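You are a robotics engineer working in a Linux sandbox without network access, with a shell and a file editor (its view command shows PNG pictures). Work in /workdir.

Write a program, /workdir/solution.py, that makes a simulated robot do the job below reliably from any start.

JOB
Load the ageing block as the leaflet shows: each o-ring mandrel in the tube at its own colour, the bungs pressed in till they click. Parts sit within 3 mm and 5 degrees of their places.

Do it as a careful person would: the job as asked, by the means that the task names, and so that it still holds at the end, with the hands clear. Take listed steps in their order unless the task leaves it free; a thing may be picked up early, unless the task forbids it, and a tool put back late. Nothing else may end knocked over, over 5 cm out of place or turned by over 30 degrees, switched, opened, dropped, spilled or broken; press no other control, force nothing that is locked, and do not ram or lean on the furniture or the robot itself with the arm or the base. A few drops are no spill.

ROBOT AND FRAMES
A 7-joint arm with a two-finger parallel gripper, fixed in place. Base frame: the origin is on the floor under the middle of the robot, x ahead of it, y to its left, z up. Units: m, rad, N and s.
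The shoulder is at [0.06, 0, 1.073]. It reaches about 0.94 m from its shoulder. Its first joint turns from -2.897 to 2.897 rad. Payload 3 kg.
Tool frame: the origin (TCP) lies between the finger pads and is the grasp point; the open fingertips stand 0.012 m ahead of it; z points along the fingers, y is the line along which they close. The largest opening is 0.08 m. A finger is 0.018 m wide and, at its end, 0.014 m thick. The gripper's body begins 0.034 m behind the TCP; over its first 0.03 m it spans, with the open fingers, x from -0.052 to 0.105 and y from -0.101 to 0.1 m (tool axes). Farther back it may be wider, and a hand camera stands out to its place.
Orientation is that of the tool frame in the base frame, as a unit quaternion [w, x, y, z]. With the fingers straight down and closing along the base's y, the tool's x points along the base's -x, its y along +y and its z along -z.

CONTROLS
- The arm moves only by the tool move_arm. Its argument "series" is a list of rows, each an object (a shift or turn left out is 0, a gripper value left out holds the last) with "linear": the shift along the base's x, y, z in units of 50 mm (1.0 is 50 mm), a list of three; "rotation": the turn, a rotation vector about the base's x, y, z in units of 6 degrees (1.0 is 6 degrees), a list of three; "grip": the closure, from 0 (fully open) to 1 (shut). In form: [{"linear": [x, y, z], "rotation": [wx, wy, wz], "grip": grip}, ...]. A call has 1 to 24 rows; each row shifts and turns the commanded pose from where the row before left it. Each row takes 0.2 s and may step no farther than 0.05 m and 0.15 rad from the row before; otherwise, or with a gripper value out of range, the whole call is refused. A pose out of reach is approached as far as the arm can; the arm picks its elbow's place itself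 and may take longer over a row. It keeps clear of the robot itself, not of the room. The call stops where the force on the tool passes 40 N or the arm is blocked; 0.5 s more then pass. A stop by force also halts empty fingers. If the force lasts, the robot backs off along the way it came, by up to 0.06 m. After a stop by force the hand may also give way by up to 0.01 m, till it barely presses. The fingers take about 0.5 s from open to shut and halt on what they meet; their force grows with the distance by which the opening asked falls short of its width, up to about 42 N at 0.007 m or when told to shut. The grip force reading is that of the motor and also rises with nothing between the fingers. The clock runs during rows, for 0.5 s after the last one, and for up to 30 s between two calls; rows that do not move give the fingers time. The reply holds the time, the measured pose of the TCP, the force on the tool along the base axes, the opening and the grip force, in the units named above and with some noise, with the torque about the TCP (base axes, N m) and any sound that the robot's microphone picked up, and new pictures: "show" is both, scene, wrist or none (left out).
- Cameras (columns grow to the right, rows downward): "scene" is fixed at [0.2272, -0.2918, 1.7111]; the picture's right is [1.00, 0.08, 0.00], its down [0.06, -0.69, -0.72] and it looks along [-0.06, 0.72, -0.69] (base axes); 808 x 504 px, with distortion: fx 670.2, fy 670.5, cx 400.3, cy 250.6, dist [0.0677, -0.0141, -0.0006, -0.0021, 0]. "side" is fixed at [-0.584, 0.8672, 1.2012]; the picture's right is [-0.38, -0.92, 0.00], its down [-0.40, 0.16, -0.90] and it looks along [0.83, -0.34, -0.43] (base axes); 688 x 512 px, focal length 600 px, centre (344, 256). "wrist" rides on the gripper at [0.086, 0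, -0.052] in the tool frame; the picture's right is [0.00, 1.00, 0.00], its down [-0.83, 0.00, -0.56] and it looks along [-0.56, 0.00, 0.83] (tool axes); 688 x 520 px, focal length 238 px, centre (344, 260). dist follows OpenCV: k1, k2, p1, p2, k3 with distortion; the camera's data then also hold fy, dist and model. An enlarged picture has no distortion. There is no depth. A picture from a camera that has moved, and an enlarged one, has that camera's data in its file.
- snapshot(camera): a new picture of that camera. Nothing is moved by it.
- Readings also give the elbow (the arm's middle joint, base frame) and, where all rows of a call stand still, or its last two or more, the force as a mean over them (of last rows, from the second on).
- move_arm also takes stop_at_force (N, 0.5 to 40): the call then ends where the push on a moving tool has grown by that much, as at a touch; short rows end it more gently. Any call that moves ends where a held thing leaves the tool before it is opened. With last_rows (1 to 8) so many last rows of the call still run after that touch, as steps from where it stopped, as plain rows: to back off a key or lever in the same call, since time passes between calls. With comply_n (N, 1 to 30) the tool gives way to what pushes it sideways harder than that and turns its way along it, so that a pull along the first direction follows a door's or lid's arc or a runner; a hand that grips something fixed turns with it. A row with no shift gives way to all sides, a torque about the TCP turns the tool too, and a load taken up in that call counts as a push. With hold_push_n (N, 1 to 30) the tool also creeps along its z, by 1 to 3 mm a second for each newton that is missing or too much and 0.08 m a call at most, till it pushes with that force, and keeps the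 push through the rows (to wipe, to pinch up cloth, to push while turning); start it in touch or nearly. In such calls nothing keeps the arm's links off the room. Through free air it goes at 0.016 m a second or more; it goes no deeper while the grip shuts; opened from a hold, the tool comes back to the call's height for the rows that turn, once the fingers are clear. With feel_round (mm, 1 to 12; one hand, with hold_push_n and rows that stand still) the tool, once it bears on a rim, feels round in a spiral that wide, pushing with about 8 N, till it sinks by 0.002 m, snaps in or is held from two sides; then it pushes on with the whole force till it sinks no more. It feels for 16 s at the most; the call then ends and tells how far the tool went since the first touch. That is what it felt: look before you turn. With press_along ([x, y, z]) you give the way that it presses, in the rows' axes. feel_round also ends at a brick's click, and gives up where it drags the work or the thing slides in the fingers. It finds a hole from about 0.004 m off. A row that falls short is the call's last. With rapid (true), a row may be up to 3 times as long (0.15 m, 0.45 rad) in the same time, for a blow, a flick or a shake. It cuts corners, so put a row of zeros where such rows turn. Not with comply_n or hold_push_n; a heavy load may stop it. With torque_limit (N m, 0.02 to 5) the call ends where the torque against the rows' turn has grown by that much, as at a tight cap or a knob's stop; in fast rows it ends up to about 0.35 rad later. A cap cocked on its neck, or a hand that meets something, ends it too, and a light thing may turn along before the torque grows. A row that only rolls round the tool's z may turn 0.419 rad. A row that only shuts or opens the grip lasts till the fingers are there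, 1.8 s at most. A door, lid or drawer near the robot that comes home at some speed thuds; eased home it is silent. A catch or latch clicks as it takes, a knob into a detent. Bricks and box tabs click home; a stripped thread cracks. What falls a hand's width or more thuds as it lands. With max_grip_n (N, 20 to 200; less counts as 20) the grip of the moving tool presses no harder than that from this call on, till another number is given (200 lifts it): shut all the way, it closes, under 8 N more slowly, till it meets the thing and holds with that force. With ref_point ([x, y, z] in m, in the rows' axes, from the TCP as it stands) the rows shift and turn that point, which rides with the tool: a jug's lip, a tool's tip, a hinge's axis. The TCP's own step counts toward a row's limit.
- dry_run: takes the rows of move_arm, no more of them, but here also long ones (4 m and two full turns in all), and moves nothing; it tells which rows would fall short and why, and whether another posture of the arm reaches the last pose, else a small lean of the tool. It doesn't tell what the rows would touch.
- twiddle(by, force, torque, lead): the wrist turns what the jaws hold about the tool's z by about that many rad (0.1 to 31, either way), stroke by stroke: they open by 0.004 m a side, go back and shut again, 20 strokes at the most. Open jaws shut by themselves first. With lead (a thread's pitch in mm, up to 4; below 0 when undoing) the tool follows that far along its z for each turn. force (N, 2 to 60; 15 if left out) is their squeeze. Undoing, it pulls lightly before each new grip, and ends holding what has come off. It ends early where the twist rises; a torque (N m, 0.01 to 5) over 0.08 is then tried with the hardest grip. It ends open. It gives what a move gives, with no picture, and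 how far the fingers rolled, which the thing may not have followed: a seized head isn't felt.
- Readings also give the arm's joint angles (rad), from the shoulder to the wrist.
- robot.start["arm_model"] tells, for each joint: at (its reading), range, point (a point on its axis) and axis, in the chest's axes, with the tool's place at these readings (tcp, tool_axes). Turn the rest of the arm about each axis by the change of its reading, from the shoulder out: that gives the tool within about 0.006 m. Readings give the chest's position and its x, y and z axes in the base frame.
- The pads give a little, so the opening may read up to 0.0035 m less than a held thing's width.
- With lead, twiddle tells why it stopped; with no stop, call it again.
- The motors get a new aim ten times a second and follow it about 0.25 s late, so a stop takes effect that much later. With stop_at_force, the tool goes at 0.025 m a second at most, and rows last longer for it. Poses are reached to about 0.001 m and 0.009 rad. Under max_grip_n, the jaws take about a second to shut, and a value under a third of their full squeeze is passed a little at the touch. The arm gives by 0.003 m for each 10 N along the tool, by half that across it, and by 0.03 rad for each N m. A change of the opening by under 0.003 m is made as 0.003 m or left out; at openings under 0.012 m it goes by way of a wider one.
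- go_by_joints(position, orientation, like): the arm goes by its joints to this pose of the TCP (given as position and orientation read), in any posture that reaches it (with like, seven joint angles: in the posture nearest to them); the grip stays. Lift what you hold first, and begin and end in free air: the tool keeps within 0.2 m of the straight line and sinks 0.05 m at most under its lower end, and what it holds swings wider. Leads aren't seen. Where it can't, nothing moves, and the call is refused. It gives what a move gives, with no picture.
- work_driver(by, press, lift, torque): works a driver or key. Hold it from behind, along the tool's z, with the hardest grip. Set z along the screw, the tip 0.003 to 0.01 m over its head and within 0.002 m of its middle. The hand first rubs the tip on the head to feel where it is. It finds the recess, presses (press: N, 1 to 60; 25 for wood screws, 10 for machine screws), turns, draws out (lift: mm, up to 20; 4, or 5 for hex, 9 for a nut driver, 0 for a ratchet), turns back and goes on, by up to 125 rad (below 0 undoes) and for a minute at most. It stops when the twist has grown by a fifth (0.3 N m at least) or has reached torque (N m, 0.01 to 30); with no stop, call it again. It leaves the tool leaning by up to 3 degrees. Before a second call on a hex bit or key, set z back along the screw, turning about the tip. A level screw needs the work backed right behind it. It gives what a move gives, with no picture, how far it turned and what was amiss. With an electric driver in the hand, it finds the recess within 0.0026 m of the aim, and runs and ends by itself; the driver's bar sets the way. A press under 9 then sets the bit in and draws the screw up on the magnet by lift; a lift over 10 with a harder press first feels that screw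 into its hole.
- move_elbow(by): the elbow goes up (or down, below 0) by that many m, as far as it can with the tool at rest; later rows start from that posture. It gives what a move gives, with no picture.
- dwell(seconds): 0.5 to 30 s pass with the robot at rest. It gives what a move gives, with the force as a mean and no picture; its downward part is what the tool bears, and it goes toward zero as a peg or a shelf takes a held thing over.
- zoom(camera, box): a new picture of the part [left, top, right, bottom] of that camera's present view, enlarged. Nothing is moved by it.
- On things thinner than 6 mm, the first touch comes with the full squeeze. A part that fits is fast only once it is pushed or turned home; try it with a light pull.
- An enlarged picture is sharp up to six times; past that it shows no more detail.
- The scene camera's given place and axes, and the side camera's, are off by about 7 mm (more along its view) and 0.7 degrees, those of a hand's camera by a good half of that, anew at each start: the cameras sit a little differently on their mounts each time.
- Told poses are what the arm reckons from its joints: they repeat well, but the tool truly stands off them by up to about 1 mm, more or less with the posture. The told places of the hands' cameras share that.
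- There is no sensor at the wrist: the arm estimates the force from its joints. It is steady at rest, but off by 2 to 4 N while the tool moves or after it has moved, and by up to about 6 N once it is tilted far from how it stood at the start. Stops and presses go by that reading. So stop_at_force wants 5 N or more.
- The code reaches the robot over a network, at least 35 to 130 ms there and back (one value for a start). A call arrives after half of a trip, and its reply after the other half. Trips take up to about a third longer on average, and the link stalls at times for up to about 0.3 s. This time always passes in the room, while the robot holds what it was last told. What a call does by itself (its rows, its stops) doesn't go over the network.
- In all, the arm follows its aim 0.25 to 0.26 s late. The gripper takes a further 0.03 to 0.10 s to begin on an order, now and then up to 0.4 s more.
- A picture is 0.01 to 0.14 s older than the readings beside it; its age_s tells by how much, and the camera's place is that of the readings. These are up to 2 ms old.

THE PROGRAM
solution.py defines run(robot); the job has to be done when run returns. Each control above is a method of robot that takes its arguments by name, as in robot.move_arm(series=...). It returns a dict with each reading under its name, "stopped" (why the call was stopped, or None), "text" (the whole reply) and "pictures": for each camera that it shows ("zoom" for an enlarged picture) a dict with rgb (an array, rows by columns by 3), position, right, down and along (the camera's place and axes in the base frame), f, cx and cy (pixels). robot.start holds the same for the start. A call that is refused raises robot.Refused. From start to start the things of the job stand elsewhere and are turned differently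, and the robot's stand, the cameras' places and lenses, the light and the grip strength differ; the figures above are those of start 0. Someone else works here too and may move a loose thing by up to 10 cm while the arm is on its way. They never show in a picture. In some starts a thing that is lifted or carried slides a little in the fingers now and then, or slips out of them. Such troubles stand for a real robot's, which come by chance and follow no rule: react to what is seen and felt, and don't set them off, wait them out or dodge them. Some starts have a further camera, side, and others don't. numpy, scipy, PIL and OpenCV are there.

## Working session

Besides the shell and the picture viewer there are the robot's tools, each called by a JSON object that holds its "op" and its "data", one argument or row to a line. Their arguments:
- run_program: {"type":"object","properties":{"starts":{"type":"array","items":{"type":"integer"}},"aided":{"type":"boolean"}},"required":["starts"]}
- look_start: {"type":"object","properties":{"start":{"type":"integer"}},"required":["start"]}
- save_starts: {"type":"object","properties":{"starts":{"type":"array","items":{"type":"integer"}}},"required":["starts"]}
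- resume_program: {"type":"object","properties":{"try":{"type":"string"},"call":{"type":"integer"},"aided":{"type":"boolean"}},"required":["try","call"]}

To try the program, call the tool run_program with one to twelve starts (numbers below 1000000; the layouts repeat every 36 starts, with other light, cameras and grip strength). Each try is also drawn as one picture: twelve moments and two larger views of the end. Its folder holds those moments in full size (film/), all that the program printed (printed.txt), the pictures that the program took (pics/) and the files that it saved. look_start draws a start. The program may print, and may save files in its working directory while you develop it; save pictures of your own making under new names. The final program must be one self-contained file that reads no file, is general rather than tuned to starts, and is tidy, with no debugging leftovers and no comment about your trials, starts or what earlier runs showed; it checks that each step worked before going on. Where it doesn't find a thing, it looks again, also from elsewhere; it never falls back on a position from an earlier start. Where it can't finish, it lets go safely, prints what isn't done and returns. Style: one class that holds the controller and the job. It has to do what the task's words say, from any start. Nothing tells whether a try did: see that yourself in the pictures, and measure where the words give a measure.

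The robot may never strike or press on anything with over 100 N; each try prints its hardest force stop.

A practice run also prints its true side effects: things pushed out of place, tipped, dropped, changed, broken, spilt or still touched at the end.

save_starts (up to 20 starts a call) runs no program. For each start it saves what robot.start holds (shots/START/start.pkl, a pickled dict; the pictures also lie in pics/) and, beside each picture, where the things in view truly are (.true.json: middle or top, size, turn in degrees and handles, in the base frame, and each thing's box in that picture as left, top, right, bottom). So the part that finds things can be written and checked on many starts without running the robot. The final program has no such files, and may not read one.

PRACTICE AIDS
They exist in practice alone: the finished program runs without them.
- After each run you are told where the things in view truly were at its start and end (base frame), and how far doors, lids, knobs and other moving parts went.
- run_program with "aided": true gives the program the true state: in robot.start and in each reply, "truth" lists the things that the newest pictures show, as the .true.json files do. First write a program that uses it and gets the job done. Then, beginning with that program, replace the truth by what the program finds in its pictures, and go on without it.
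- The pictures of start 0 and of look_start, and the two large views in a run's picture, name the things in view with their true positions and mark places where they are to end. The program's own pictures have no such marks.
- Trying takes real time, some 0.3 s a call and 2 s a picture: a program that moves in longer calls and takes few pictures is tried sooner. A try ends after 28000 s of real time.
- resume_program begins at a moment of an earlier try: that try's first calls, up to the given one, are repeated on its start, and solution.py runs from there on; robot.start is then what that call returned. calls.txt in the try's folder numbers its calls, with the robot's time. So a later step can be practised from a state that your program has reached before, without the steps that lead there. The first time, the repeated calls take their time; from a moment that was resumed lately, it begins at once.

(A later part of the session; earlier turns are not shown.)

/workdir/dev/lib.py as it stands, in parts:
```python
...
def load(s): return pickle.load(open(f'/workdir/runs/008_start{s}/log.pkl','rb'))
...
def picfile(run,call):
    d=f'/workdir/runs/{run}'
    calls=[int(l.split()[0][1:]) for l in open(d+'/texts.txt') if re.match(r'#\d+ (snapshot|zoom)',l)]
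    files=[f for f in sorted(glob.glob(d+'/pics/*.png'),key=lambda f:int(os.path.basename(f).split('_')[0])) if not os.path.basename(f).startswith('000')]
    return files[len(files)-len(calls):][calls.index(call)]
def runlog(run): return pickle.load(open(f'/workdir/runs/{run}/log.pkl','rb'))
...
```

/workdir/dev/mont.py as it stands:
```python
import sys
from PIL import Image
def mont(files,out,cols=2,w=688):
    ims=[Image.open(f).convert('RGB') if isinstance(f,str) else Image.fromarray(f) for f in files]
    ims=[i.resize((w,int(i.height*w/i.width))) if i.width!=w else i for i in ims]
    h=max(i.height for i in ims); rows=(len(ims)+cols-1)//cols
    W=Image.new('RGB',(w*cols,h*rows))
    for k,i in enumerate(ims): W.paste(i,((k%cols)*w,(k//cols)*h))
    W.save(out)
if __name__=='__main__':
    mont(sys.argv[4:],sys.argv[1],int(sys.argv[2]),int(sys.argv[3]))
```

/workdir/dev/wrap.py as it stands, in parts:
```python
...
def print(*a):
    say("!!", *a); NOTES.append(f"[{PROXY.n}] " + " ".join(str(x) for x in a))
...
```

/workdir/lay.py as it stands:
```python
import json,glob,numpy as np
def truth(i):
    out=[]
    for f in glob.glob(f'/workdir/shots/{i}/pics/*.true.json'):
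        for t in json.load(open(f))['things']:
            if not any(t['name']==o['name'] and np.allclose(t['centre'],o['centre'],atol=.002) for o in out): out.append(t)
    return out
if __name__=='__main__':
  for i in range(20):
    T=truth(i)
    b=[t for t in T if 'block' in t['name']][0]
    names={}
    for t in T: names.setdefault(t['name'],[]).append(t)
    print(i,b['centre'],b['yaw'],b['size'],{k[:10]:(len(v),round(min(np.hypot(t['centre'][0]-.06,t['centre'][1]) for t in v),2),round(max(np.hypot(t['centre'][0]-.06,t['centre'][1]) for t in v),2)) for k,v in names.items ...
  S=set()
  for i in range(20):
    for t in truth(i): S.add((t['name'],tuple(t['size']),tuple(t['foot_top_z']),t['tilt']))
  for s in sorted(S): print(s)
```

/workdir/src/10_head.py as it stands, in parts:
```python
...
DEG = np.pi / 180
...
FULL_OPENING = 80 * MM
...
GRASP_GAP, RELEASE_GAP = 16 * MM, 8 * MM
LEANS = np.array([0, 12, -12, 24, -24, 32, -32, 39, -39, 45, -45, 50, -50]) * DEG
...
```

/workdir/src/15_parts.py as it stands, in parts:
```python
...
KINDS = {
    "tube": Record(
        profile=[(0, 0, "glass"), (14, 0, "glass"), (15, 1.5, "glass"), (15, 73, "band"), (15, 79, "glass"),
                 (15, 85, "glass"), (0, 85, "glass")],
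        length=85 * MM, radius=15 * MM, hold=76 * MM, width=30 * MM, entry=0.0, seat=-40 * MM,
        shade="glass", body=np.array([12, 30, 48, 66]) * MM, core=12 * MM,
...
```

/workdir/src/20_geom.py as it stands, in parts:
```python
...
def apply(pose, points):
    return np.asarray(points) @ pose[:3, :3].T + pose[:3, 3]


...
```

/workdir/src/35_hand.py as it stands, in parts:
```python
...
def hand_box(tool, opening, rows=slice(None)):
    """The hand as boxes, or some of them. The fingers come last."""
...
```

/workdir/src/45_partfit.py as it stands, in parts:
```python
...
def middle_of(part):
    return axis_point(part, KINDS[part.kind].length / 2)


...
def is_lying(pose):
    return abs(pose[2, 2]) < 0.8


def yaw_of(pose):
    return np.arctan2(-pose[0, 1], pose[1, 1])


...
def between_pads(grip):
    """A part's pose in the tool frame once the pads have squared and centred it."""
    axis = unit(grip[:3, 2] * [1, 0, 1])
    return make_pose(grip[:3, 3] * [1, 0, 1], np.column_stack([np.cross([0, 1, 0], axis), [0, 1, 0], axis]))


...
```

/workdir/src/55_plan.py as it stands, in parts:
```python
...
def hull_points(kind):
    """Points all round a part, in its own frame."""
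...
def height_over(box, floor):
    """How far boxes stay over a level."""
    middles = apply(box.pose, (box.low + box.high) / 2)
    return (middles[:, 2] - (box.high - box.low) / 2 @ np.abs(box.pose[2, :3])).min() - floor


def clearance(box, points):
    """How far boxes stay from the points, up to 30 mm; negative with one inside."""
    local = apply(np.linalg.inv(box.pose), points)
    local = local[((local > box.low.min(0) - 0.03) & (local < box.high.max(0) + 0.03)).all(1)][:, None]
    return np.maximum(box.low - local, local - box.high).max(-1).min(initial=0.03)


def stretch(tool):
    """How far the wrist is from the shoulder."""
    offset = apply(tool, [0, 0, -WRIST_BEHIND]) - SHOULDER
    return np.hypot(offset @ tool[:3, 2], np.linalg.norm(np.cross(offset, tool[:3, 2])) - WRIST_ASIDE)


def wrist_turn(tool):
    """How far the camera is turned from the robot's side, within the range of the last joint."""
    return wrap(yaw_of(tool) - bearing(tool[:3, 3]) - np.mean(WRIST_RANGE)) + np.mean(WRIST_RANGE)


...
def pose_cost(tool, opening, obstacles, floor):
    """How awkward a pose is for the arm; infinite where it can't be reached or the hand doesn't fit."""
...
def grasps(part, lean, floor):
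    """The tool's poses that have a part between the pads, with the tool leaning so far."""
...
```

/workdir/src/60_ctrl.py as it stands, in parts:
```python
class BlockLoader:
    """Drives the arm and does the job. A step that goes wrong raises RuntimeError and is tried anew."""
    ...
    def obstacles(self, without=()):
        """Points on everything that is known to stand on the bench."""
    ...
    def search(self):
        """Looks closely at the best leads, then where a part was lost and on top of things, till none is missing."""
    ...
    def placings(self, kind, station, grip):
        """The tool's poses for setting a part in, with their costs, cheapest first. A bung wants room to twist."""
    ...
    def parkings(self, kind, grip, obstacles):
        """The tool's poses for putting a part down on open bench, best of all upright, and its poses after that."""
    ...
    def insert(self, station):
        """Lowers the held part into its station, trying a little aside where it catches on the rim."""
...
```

```bash
cd /workdir; for r in 018_start6 018_start9; do echo == $r; grep -E "STOP" runs/$r/detail.txt | cut -c1-90; for n in $(grep -E "STOP" runs/$r/detail.txt | awk '{print $2}' | head -3); do grep -E "^#($((n-2))|$((n-1))|$n) " runs/$r/texts.txt | sed -e 's/stopped=[^|]*|//' -e 's/mean force=[^|]*|//' -e 's/finger_force=[^|]*|//' | cut -c1-230; done; done
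```

```text
== 018_start6
   STOP 117 stopped in row 4: the held thing left the tool; the commanded pose is now the 
   STOP 496 stopped in row 5: the held thing left the tool; the commanded pose is now the 
   STOP 597 stopped in row 12: the force on the tool passed its limit at 59 N (the reading
   STOP 713 stopped in row 8: the force on the tool passed its limit at 42 N (the readings
   STOP 762 stopped in row 22: the force on the tool passed its limit at 91 N (the reading
   STOP 1166 stopped in row 14: the force on the tool passed its limit at 54 N (the readin
   STOP 1312 stopped in row 14: the force on the tool passed its limit at 48 N (the readin
   STOP 1422 stopped in row 13: the force on the tool passed its limit at 96 N (the readin
   STOP 1476 stopped in row 14: the force on the tool passed its limit at 47 N (the readin
#115 move_arm {'series': 1} t=194.9 | position=[0.263, 0.487, 0.8064] | force=[-0.4, -0.2, 1.4] |  grip_width=0.0299 |  joint angles=[1.155, 0.421, 0.017, 2.29, -0.024, 0.435, -0.023]
#116 dry_run {'series': 2} every row is in reach=
#117 move_arm {'series': 19}  t=196.5 | position=[0.2628, 0.4873, 0.8859] | force=[0.5, -1.2, 0.6] | grip_width=0.0 |  joint angles=[1.141, 0.234, 0.035, 2.3, -0.019, 0.609, -0.026] | stopped in row 4=the held thing left the tool;
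#494 move_arm {'series': 1} t=801.6 | position=[0.6496, 0.2085, 0.7916] | force=[-1.5, -1.1, 1.0] |  grip_width=0.0128 |  joint angles=[0.803, 0.728, -0.475, 1.885, 0.531, 0.653, -0.347]
#495 dry_run {'series': 1} every row is in reach=
#496 move_arm {'series': 17}  t=803.1 | position=[0.6497, 0.2081, 0.8799] | force=[-1.7, -0.8, 1.8] | grip_width=0.0 |  joint angles=[0.876, 0.56, -0.576, 1.913, 0.429, 0.791, -0.284] | stopped in row 5=the held thing left the too
#595 snapshot {'camera': 'wrist'} taken=
#596 move_arm {'series': 24} t=1007.1 | position=[0.2398, 0.6609, 0.9406] | force=[-1.1, -1.9, 0.1] | grip_width=0.0798 |  joint angles=[2.056, 0.759, -0.927, 1.66, 0.698, 1.014, -0.394]
#597 move_arm {'series': 15}  t=1010.4 | position=[0.0003, 0.6922, 0.8925] | force=[0.5, -2.4, 2.1] | grip_width=0.0795 |  joint angles=[2.135, 0.693, -0.559, 1.681, 0.485, 0.81, -0.304] | stops so far=1, the hardest at 59 N | sto
== 018_start9
   STOP 598 stopped in row 13: the force on the tool passed its limit at 52 N (the reading
   STOP 631 stopped in row 14: the force on the tool passed its limit at 47 N (the reading
   STOP 665 stopped in row 13: the force on the tool passed its limit at 52 N (the reading
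   STOP 799 stopped in row 11: the held thing left the tool; the commanded pose is now the
   STOP 1253 stopped in row 24: the force on the tool passed its limit at 40 N (the readin
   STOP 1311 stopped in row 10: the force on the tool passed its limit at 47 N (the readin
   STOP 1354 stopped in row 18: the force on the tool passed its limit at 86 N (the readin
   STOP 1720 stopped in row 16: the force on the tool passed its limit at 40 N (the readin
#596 move_arm {'series': 18} t=1042.0 | position=[0.1737, 0.7369, 0.8403] | force=[0.3, -0.5, 1.3] |  grip_width=0.08 |  joint angles=[1.538, 0.859, -0.155, 1.405, 0.161, 0.81, -0.087]
#597 zoom {'camera': 'wrist', 'box': [233, 129, 453, 349]} 2.36 times; it has an f, cx and cy of its own=
#598 move_arm {'series': 16}  t=1045.2 | position=[0.1872, 0.727, 0.8375] | force=[0.6, 1.6, 1.4] | grip_width=0.08 |  joint angles=[1.311, 0.827, 0.093, 1.47, 0.023, 0.75, -0.995] | stops so far=1, the hardest at 52 N | stopped i
#629 move_arm {'series': 18} t=1114.5 | position=[0.1807, 0.7326, 0.84] | force=[-0.3, -0.8, -0.5] |  grip_width=0.08 |  joint angles=[1.726, 0.895, -0.419, 1.412, 0.431, 0.841, -0.216] | stops so far=1, the hardest at 52 N
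#630 zoom {'camera': 'wrist', 'box': [233, 130, 453, 350]} 2.36 times; it has an f, cx and cy of its own=
#631 move_arm {'series': 16}  t=1117.8 | position=[0.1955, 0.7226, 0.8379] | force=[-0.1, -3.0, -0.6] | grip_width=0.08 |  joint angles=[1.531, 0.829, -0.199, 1.473, 0.335, 0.778, -1.248] | stops so far=2, the hardest at 52 N | st
#663 move_arm {'series': 18} t=1190.0 | position=[0.1782, 0.7359, 0.8399] | force=[-0.8, -0.5, 0.1] |  grip_width=0.08 |  joint angles=[1.532, 0.855, -0.157, 1.412, 0.168, 0.799, -0.087] | stops so far=2, the hardest at 52 N
#664 zoom {'camera': 'wrist', 'box': [232, 128, 453, 350]} 2.34 times; it has an f, cx and cy of its own=
#665 move_arm {'series': 16}  t=1193.1 | position=[0.1876, 0.7268, 0.8388] | force=[0.7, 0.0, 0.6] | grip_width=0.08 |  joint angles=[1.312, 0.82, 0.089, 1.478, 0.031, 0.742, -0.974] | stops so far=3, the hardest at 52 N | stopped
```

```bash
cd /workdir && for r in 018_start1 018_start3 018_start6 018_start9; do echo == $r; grep -vE "^   (held|block|tube|mandrel|bung|pipe)#|not seated|isn't where it was" runs/$r/detail.txt | awk '/DROPPED/{n=14} n-->0' | cut -c1-170 | head -24; done
```

```text
== 018_start1
DROPPED at [ 47.1 599.2 919. ]
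!! Setback: the tube was dropped for the test.
bench ['rack', 'stand'] bun:0.88 bun:0.88 bun:0.87 bun:0.85 gre:0.70 blu:0.68 bla:0.63 red:0.63 pip:0.57 pip:0.57 tub:0.54 pip:0.53 pip:0.50 tub:0.44 call 94
   lead tube 0.42 [ 90.6 661.5 745. ] tilt 90 yaw 70
   lead tube 0.33 [ 90.6 663.  745. ] tilt 90 yaw -110
   lead tube 0.32 [587.1  19.5 745. ] tilt 90 yaw -130
   lead tube 0.27 [594.6  27.  745. ] tilt 90 yaw 46
inspect [ 90.6 661.5 730. ] missing [('tube', None)]
   found tube None 0.36 [ 89.7 662.1 745.1] tilt 90 yaw 71
   -> True calls 94 101 s 17
tube 1 tilt 0 call 102 t 182.5: at [ 95. 776. 730.] turn 3 lean 12 plan s 1.4
   in: turn 16 foot-seat [ 0.4  1.  -0.1] w 0.0296
tube 2 tilt 0 call 122 t 212.3: at [  4. 785. 734.] turn -4 lean 12 plan s 0.4
   in: turn 21 foot-seat [0.2 1.1 0.1] w 0.03
== 018_start3
DROPPED at [420.8 526.4 896.5]
!! Setback: the tube was dropped for the test.
bench ['rack', 'stand'] bun:0.80 bun:0.78 bun:0.74 bun:0.72 gre:0.62 bla:0.61 pip:0.60 blu:0.59 red:0.57 pip:0.56 pip:0.51 pip:0.47 tub:0.41 tub:0.38 call 90
   lead tube 0.39 [455.2 478.5 745.6] tilt 90 yaw -58
   lead tube 0.29 [447.7 487.5 745.6] tilt 90 yaw 126
   lead tube 0.26 [ 39.7 579.  773.1] tilt 0 yaw 0
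   lead tube 0.23 [ 60.7 552.  773.1] tilt 180 yaw 140
inspect [455.2 478.5 730.6] missing [('tube', None)]
   found tube None 0.34 [453.7 477.9 745.6] tilt 90 yaw -57
   -> True calls 90 97 s 18
tube 1 tilt 0 call 98 t 165.9: at [430. 438. 731.] turn -10 lean 0 plan s 1.6
   in: turn -28 foot-seat [ 0.8 -0.5  0.1] w 0.0291
tube 2 tilt 0 call 119 t 195.7: at [493. 429. 731.] turn 25 lean 0 plan s 0.4
   in: turn -24 foot-seat [ 0.9 -0.2 -0. ] w 0.0295
DROPPED at [493.8 -33.4 920.3]
!! Setback: the mandrel was dropped for the test.
bench ['rack', 'stand'] bun:0.83 bun:0.81 bun:0.81 bun:0.73 bla:0.69 blu:0.61 pip:0.61 red:0.61 pip:0.58 pip:0.56 pip:0.54 call 1108
   lead mandrel 0.55 [517.8   3.5 742.1] tilt 91 yaw 56
   lead mandrel 0.4 [516.3   5.  742.1] tilt 91 yaw -116
   lead mandrel 0.26 [529.8  21.5 762.6] tilt 0 yaw 0
inspect [517.8   3.5 730.6] missing [('mandrel', 'green')]
   found mandrel green 0.66 [517.7   3.7 742. ] tilt 92 yaw 59
   -> True calls 1108 1115 s 12
!! Setback: no mandrel can be reached.
== 018_start6
DROPPED at [469.3 578.9 919.6]
!! Setback: the tube was dropped for the test.
bench ['rack', 'stand'] bun:0.89 bun:0.89 bun:0.88 bun:0.87 bla:0.70 blu:0.68 red:0.66 gre:0.65 pip:0.61 pip:0.60 pip:0.60 pip:0.54 tub:0.53 tub:0.48 tub:0.38 call 86
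tube 1 tilt 0 call 87 t 150.0: at [441. 605. 730.] turn 2 lean 0 plan s 3.9
   in: turn -26 foot-seat [ 0.4  0.1 -0.2] w 0.0299
tube 2 tilt 0 call 107 t 184.1: at [264. 487. 730.] turn 3 lean 0 plan s 0.3
   STOP 117 stopped in row 4: the held thing left the tool; the commanded pose is now the measured one
!! Setback: the tube slipped out of the fingers.
bench ['rack', 'stand'] bun:0.90 bun:0.87 bun:0.86 bun:0.85 blu:0.70 bla:0.69 gre:0.66 red:0.65 pip:0.63 pip:0.63 pip:0.59 tub:0.55 pip:0.54 tub:0.39 call 146
tube 2 tilt 0 call 147 t 245.5: at [264. 488. 730.] turn 3 lean 0 plan s 4.1
   in: turn -31 foot-seat [ 0.1  0.5 -0.4] w 0.029
tube 3 tilt 0 call 168 t 280.5: at [373. 653. 734.] turn -4 lean 0 plan s 0.2
   in: turn 54 foot-seat [ 0.2  0.4 -0.1] w 0.0299
mandrel 0 tilt 0 call 189 t 308.0: at [696. 249. 730.] turn -1 lean 0 plan s 0.2
DROPPED at [630.   13.6 920.4]
!! Setback: the mandrel was dropped for the test.
   heard thud call 1114
bench ['rack', 'stand'] bun:0.89 bun:0.87 bun:0.87 bun:0.85 blu:0.70 pip:0.68 red:0.66 pip:0.61 pip:0.59 pip:0.57 call 1141
   lead mandrel 0.36 [252.2 215.6 762.3] tilt 0 yaw 0
   lead mandrel 0.34 [279.2 593.6 741.8] tilt 91 yaw -26
   lead mandrel 0.33 [129.2 293.6 762.3] tilt 0 yaw 0
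   lead mandrel 0.3 [ 79.7 502.1 762.3] tilt 0 yaw 0
inspect [129.2 293.6 730.3] missing [('mandrel', 'black'), ('mandrel', 'green')]
   -> False calls 1141 1149 s 17
== 018_start9
DROPPED at [520.5 336.5 888.2]
!! Setback: the tube was dropped for the test.
bench ['rack', 'stand'] bun:0.90 bun:0.89 bun:0.89 bun:0.86 red:0.65 gre:0.64 blu:0.64 bla:0.63 tub:0.55 tub:0.55 tub:0.46 call 85
   lead pipe 0.49 [583.  409.1 736.7] tilt 93 yaw 10
   lead pipe 0.46 [584.5 407.6 738.8] tilt 82 yaw -170
   lead pipe 0.46 [581.5 407.6 738.8] tilt 82 yaw 2
   lead pipe 0.44 [584.5 409.1 736.7] tilt 93 yaw -174
inspect [583.  409.1 729.9] missing [('pipe', None)]
   -> False calls 85 92 s 19
inspect [749.5 196.1 729.9] missing [('pipe', None)]
   -> False calls 92 99 s 15
inspect [520.5 336.5 729.9] missing [('pipe', None)]
   -> False calls 99 106 s 15
inspect [743.5 274.1 729.9] missing [('pipe', None)]
DROPPED at [422.   65.9 877.1]
!! Setback: the mandrel was dropped for the test.
bench ['rack', 'stand'] bun:0.87 bun:0.86 bun:0.86 bun:0.85 red:0.67 blu:0.66 gre:0.62 pip:0.62 pip:0.57 pip:0.55 pip:0.52 call 542
   lead mandrel 0.35 [134.3 472.9 741.4] tilt 91 yaw 4
   lead mandrel 0.34 [579.8  49.9 741.4] tilt 91 yaw -112
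   lead mandrel 0.33 [267.8   4.9 761.9] tilt 0 yaw 0
   lead mandrel 0.32 [578.3  39.4 741.4] tilt 91 yaw 92
inspect [134.3 472.9 729.9] missing [('mandrel', 'black')]
   -> False calls 542 550 s 19
inspect [579.8  49.9 729.9] missing [('mandrel', 'black')]
```

```bash
cd /workdir && python3 - <<'E'
import sys; sys.path.insert(0,'dev')
from lib import *
fs=[]
for r in ('018_start9','018_start6'):
    fs+=sorted(glob.glob(f'runs/{r}/pics/000_*.png'))[:1]
fs+=[picfile('018_start9',597),picfile('018_start6',595)]
print(fs)
mont(fs,'/tmp/m.png',2,700)
E
grep -n -B12 -m1 "4449" runs/018_start1/detail.txt | cut -c1-150; grep -E "^#57[0-5] " runs/018_start1/texts.txt | cut -c1-250
```

```text
['runs/018_start9/pics/000_scene.png', 'runs/018_start6/pics/000_scene.png', '/workdir/runs/018_start9/pics/649_zoom.png', '/workdir/runs/018_start6/pics/648_wrist.png']
247-!! Setback: no mandrel can be reached.
248-   block#564 0.00 d [0. 0. 0.]
249-!! Setback: 1726 is not a number from 0 to 520.
250-   block#566 0.00 d [0. 0. 0.]
251-!! Setback: 2005 is not a number from 0 to 520.
252-   block#568 0.00 d [0. 0. 0.]
253-!! Setback: 2481 is not a number from 0 to 520.
254-   block#570 0.00 d [0. 0. 0.]
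255-!! Setback: 2754 is not a number from 0 to 520.
256-   block#572 0.00 d [0. 0. 0.]
257-!! Setback: 3404 is not a number from 0 to 520.
258-   block#574 0.00 d [0. 0. 0.]
259:!! Setback: 4449 is not a number from 0 to 520.
#570 snapshot {'camera': 'wrist'} taken=
#571 move_arm {'series': 22} t=959.1 | position=[0.6224, 0.4171, 0.9826] | force=[-0.9, 0.8, 1.8] | grip_width=0.0798 | finger_force=0.1 | joint angles=[2.857, -1.316, -1.555, 1.525, -1.403, 1.555, 1.276] | out of reach, approached as far as the arm 
#572 snapshot {'camera': 'wrist'} taken=
#573 move_arm {'series': 22} t=960.7 | position=[0.6211, 0.4181, 0.9828] | force=[0.0, 2.0, 1.0] | grip_width=0.0798 | finger_force=0.0 | joint angles=[2.857, -1.316, -1.555, 1.525, -1.403, 1.553, 1.271] | out of reach, approached as far as the arm c
#574 snapshot {'camera': 'wrist'} taken=
#575 dry_run {'series': 5} would fall short=row 4, 5 (row 4: joint 1, 2 at its end (1 is at the shoulder); short by 0.209 m and 0.14 rad; another posture of the arm reaches the last pose)
```

View /tmp/m.png

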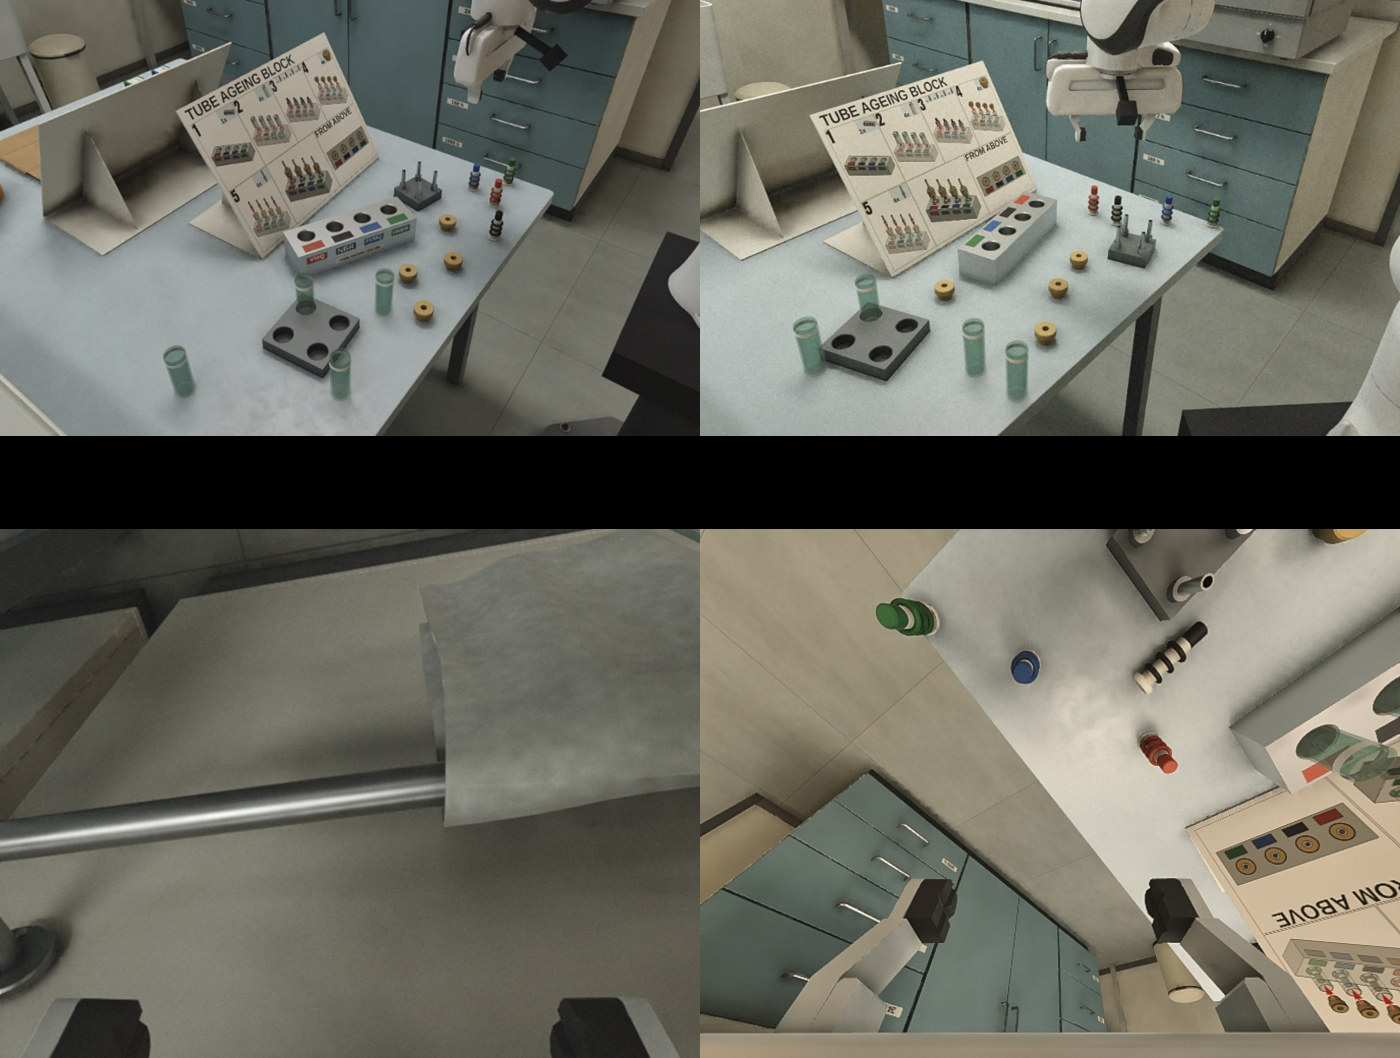

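```bash
cd /workdir && for r in 018_start6 018_start9; do grep -E "passed its limit" runs/$r/texts.txt | sed -E 's/.*(^#[0-9]+).*limit at ([0-9]+) N.*position=(\[[^]]*\]).*/\1 \2 \3/' | cut -c1-60 | tr '\n' ';'; echo; done; python3 - <<'E'
import re,ast,numpy as np
for run in ['018_start1','018_start3','017_start7','017_start8']:
    out=[]
    for l in open(f'/workdir/runs/{run}/texts.txt'):
        m=re.search(r'joint angles=(\[.*?\])',l)
        if m: out.append((int(l.split()[0][1:]),ast.literal_eval(m.group(1)),ast.literal_eval(re.search(r'position=(\[.*?\])',l).group(1)),'out of reach' in l))
    q=np.array([o[1] for o in out]); print(run,'min',q.min(0).round(1),'max',q.max(0).round(1), 'oor',[o[0] for o in out if o[3]][:8])
    if run=='018_start1':
        last=0
        for o in out:
            if abs(o[1][2]-last)>.45 and o[0]<570: print(o[0],np.round(o[1],2),np.round(o[2],2)); last=o[1][2]
E
grep -vE "^   (held|block|tube|mandrel|bung|pipe)#|not seated|^bench|station isn|^mandrel . tilt 0|lead" runs/018_start1/detail.txt | sed -n 12,50p | cut -c1-150
```

```text
#597 59 [0.0003, 0.6922, 0.8925];#713 42 [0.0374, 0.6928, 0.9405];#762 91 [0.0573, 0.6463, 0.8411];#1166 54 [0.0544, 0.6989, 0.8723];#1312 48 [0.0774, 0.7186, 0.8722];#1422 96 [0.0109, 0.5984, 0.8394];#1476 47 [0.0674, 0.711, 0.8729];
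#598 52 [0.1872, 0.727, 0.8375];#631 47 [0.1955, 0.7226, 0.8379];#665 52 [0.1876, 0.7268, 0.8388];#1253 40 [0.6092, 0.3011, 0.8483];#1311 47 [0.3954, 0.7668, 0.8708];#1354 86 [0.3403, 0.803, 0.8954];#1720 40 [0.3625, 0.7943, 0.8946];
018_start1 min [ 0.  -1.7 -2.   1.  -1.9  0.1 -1.4] max [2.9 1.  0.8 2.6 0.7 1.7 2. ] oor [195, 303, 397, 398, 400, 402, 404, 406]
1 [ 0.76  0.34  0.55  1.75 -0.19  1.1   0.12] [0.26 0.6  1.04]
7 [ 0.06  0.04 -0.    2.09  0.    1.   -0.01] [0.61 0.03 1.04]
14 [ 0.7  -0.35  0.53  2.48  0.22  0.97 -0.17] [0.2  0.41 1.04]
81 [ 0.66 -0.3  -0.03  2.48 -0.01  0.96  0.01] [0.41 0.26 1.04]
87 [ 1.39  0.41  0.44  1.63 -0.18  1.14  0.11] [-0.06  0.65  1.04]
153 [ 0.88 -0.31 -0.25  2.48 -0.09  0.96  0.07] [0.41 0.26 1.04]
157 [ 1.56 -0.32  0.32  2.48  0.13  0.97 -0.1 ] [-0.07  0.41  1.04]
185 [ 1.4   0.38 -0.28  1.98  0.04  0.76  1.13] [0.33 0.56 0.93]
199 [ 1.33  0.56 -0.92  1.61  0.46  1.21 -0.27] [0.61 0.37 1.04]
208 [ 1.96  0.68 -0.46  1.82  0.48  0.66 -0.3 ] [0.09 0.66 0.84]
221 [ 2.    0.57 -0.93  1.96  0.5   0.84  0.83] [0.33 0.56 0.93]
246 [ 1.72  0.65 -0.22  1.78  0.34  0.72 -1.37] [0.09 0.66 0.84]
248 [ 2.19  0.82 -0.74  1.76  0.63  0.79  0.78] [0.09 0.66 0.84]
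282 [ 1.73  0.65 -0.23  1.79  0.34  0.7  -1.37] [0.09 0.66 0.84]
284 [ 2.18  0.8  -0.72  1.77  0.61  0.78  0.8 ] [0.09 0.66 0.84]
318 [ 1.7   0.64 -0.21  1.79  0.31  0.7  -1.35] [0.09 0.66 0.84]
320 [ 2.17  0.79 -0.7   1.77  0.59  0.77  0.8 ] [0.09 0.66 0.84]
353 [ 1.54  0.27 -1.25  2.33  0.38  0.77 -0.2 ] [0.55 0.15 0.94]
358 [ 1.48  0.64 -0.54  1.92  0.48  0.71 -0.39] [0.41 0.51 0.83]
390 [ 1.74  0.15 -1.14  2.07  0.17  1.02 -0.12] [0.51 0.34 1.04]
393 [ 2.16  0.39 -2.03  2.64  0.53  0.75 -0.38] [0.47 0.03 0.94]
397 [ 2.86 -1.32 -1.56  1.93 -1.36  1.44  0.73] [0.43 0.48 0.94]
482 [ 2.8  -0.38 -0.68  2.47 -0.28  1.    0.22] [-0.16  0.38  1.04]
490 [ 1.39  0.27 -1.15  2.3   0.36  0.77 -0.25] [0.57 0.12 0.94]
494 [ 1.87 -0.29 -1.95  2.29 -0.38  0.78  0.26] [ 0.58 -0.05  0.94]
018_start3 min [-0.1 -1.5 -2.2  1.4 -1.5  0.1 -2.1] max [2.9 1.7 0.4 2.8 1.6 2.  1.8] oor [261, 263, 267, 302, 304, 308, 351, 353]
017_start7 min [ 0.8 -0.6 -2.1  1.2 -0.6  0.1 -1.7] max [2.9 1.1 0.4 2.9 0.8 1.3 1.2] oor [341, 343, 395, 397, 427, 429, 486, 488]
017_start8 min [-0.1 -0.3 -0.1  1.1 -0.5 -0.1 -1.1] max [0.8 1.1 0.6 2.6 0.1 1.3 1.5] oor []
tube 2 tilt 0 call 122 t 212.3: at [  4. 785. 734.] turn -4 lean 12 plan s 0.4
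   in: turn 21 foot-seat [0.2 1.1 0.1] w 0.03
!! Setback: no tube can be reached.
inspect [ 90.7 662.8 730. ] missing [('tube', None)]
   found tube None 0.37 [ 89.1 661.6 745. ] tilt 90 yaw 71
   -> True calls 171 178 s 15
!! Setback: no tube can be reached.
inspect [ 90.2 661.7 730. ] missing [('tube', None)]
   found tube None 0.36 [ 89.6 661.8 744.9] tilt 90 yaw 71
   -> True calls 207 214 s 14
!! Setback: no tube can be reached.
inspect [ 90.5 662.8 730. ] missing [('tube', None)]
   found tube None 0.36 [ 89.2 661.8 745.1] tilt 90 yaw 71
   -> True calls 243 250 s 15
!! Setback: no tube can be reached.
inspect [ 90.4 661.4 730. ] missing [('tube', None)]
   found tube None 0.37 [ 89.1 661.8 745. ] tilt 90 yaw 71
   -> True calls 279 286 s 14
!! Setback: no tube can be reached.
inspect [ 90.  661.5 730. ] missing [('tube', None)]
   found tube None 0.37 [ 89.3 661.6 745. ] tilt 90 yaw 71
   -> True calls 315 322 s 14
!! Setback: no tube can be reached.
tube 3 tilt 0 call 352 t 659.4: at [549.  37. 730.] turn -4 lean 0 plan s 3.2
!! Setback: the tube isn't where it was.
inspect [ 90.3 661.3 730. ] missing [('tube', None)]
   -> False calls 396 403 s 21
inspect [ 81.3 635.8 730. ] missing [('tube', None)]
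   -> False calls 403 410 s 9
inspect [549.3  37.5 730. ] missing [('tube', None)]
   -> False calls 410 418 s 24
inspect [777.3  -9.2 730. ] missing [('tube', None)]
   -> False calls 418 425 s 22
inspect [864.3 272.8 730. ] missing [('tube', None)]
   found tube None 0.42 [937.1 175.5 772.5] tilt 0 yaw 0
   -> True calls 425 427 s 9
!! Setback: there is no room for the hand at the red station.
put down call 456
   rest [406.2 398.8 730. ] tilt 0
```

```bash
cd /workdir && cat >> dev/lib.py <<'E'
def mkjob(state):
    job=BlockLoader.__new__(BlockLoader); vars(job).update(pickle.loads(pickle.dumps(state))); job.can_reach=lambda poses: True
    return job
E
python3 - <<'E'
import sys; sys.path.insert(0,'dev')
from lib import *
import time
for f in sorted(glob.glob('shots/*/start.pkl'),key=lambda f:int(f.split('/')[1])):
    s=pickle.load(open(f,'rb')); print(f.split('/')[1],np.round(s['joint angles'][:3],1),end='; ')
print()
for run,kind,station,att in (('018_start1','tube',3,2),('018_start3','mandrel',3,3)):
    log=runlog(run)
    sts=[l for l in log if l[0]=='state' and l[3]==kind and l[5]>=1 and any(p.kind==kind and is_lying(p.pose) for p in l[2]['parts'])]
    job=mkjob(sts[-1][2]); station=sts[-1][4]
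    part=[p for p in job.parts if p.kind==kind and is_lying(p.pose)][0]
    print(run,kind,station,middle_of(part),yaw_of(part.pose)/DEG,len(job.bench_spots))
    obs=job.obstacles([part]); itself=apply(part.pose,hull_points(kind))
    for lean in LEANS:
        for tool in grasps(part,lean,job.bench):
            c=pose_cost(tool,KINDS[kind].width+GRASP_GAP,obs,job.bench); cl=clearance(hand_box(tool,FULL_OPENING),itself)
            if c<np.inf and cl>.003:
                g=between_pads(np.linalg.inv(tool)@part.pose); t=time.time()
                print(' lean',round(lean/DEG),'turn',round(wrist_turn(tool)/DEG),'cost',round(c,1),'axis in tool',g[:3,2].round(2),'placings',len(job.placings(kind,station,g)),'parkings',[round(o[0],1) for o in job.parkings(kind,g,obs)[:2]],round(time.time()-t,1))
E
```

```text
0 [ 0.8 -0.3  1. ]; 1 [ 1.1 -0.1  0.7]; 2 [ 1.  -0.2  0.8]; 3 [ 0.  -0.1  0. ]; 4 [-1.  -0.5 -0. ]; 5 [ 1.3 -0.5  0.2]; 6 [ 0.6 -0.   0. ]; 7 [ 1.  -0.2  0. ]; 8 [ 0.1 -0.3  0. ]; 9 [ 0.1 -0.3  0. ]; 10 [ 0.9 -0.   0. ]; 11 [ 1.  -0.1  0. ]; 12 [ 1.2 -0.3  0. ]; 13 [-1.2 -0.5 -0. ]; 14 [ 1.5 -0.2  0.5]; 15 [ 1.1 -0.1  0. ]; 16 [ 1.1 -0.1  0. ]; 17 [-0.1 -0.5 -0. ]; 18 [ 0.7 -0.2  0. ]; 19 [ 0.7 -0.2  0. ]; 
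018_start1 tube 3 [0.089 0.662 0.745] 71.11088085639763 289
018_start3 mandrel 3 [0.518 0.003 0.742] 58.75027251282819 289
```

```bash
cd /workdir && python3 - <<'E'
import sys; sys.path.insert(0,'dev')
from lib import *
for run,kind in (('018_start1','tube'),('018_start3','mandrel')):
    log=runlog(run)
    sts=[l for l in log if l[0]=='state' and l[3]==kind and l[5]>=1 and any(p.kind==kind and is_lying(p.pose) for p in l[2]['parts'])]
    job=mkjob(sts[-1][2]); station=sts[-1][4]
    part=[p for p in job.parts if p.kind==kind and is_lying(p.pose)][0]
    obs=job.obstacles([part]); itself=apply(part.pose,hull_points(kind))
    print(run,[(p.kind[0],(p.pose[:2,3]*1e3).round().tolist()) for p in job.parts if np.linalg.norm(p.pose[:3,3]-part.pose[:3,3])<.16],{k:v.pose[:2,3] for k,v in job.holders.items()},job.block[:2,3])
    for lean in LEANS[[0,3,4,9,10]]:
        for tool in grasps(part,lean,job.bench):
            hand=hand_box(tool,KINDS[kind].width+GRASP_GAP)
            print(' lean',round(lean/DEG),'turn',round(wrist_turn(tool)/DEG),'room',round(clearance(hand,obs)*1e3,1),'floor',round(height_over(hand,job.bench)*1e3,1),'self',round(clearance(hand_box(tool,FULL_OPENING),itself)*1e3,1),'stretch',round(stretch(tool),2), 'z.axis',round(tool[:3,2]@part.pose[:3,2],2))
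E
```

```text
018_start1 [('t', [197.0, 666.0]), ('b', [176.0, 516.0]), ('t', [76.0, 621.0])] {'rack': array([0.017, 0.735]), 'stand': array([0.302, 0.412])} [0.257 0.603]
 lean 0 turn 164 room -16.1 floor 2.9 self 18.7 stretch 0.62 z.axis 0.0
 lean 0 turn -16 room -16.1 floor 2.9 self 18.7 stretch 0.62 z.axis 0.0
 lean 24 turn 164 room -13.2 floor 1.5 self 18.1 stretch 0.7 z.axis -0.4
 lean 24 turn -16 room -12.4 floor 1.5 self -0.5 stretch 0.56 z.axis 0.41
 lean -24 turn 164 room -12.4 floor 1.5 self 1.3 stretch 0.56 z.axis 0.41
 lean -24 turn -16 room -13.2 floor 1.5 self 18.1 stretch 0.7 z.axis -0.4
 lean 45 turn 164 room -27.6 floor -38.1 self 20.0 stretch 0.78 z.axis -0.7
 lean 45 turn -16 room -19.8 floor -38.1 self -3.4 stretch 0.55 z.axis 0.71
 lean -45 turn 164 room -19.8 floor 1.5 self -15.1 stretch 0.55 z.axis 0.71
 lean -45 turn -16 room -27.6 floor 1.5 self 20.0 stretch 0.78 z.axis -0.7
018_start3 [('m', [581.0, -58.0]), ('p', [554.0, 106.0]), ('p', [551.0, 60.0]), ('p', [506.0, 61.0]), ('p', [508.0, 107.0]), ('m', [502.0, -24.0])] {'rack': array([0.586, 0.491]), 'stand': array([0.53 , 0.083])} [0.635 0.272]
 lean 0 turn -124 room -10.6 floor 1.5 self 24.3 stretch 0.4 z.axis 0.04
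 lean 0 turn 56 room -12.5 floor 1.5 self 24.3 stretch 0.4 z.axis 0.04
 lean 24 turn -125 room -16.1 floor 1.5 self 28.6 stretch 0.46 z.axis -0.37
 lean 24 turn 55 room -3.3 floor 1.5 self 10.3 stretch 0.38 z.axis 0.44
 lean -24 turn -125 room -3.3 floor 1.5 self 7.7 stretch 0.38 z.axis 0.44
 lean -24 turn 55 room -16.1 floor 1.5 self 28.6 stretch 0.46 z.axis -0.37
 lean 45 turn -125 room -20.3 floor -38.1 self 28.6 stretch 0.52 z.axis -0.68
 lean 45 turn 55 room -15.1 floor -38.1 self 2.5 stretch 0.37 z.axis 0.73
 lean -45 turn -125 room -15.1 floor 1.5 self -10.4 stretch 0.37 z.axis 0.73
 lean -45 turn 55 room -20.3 floor 1.5 self 28.6 stretch 0.52 z.axis -0.68
```

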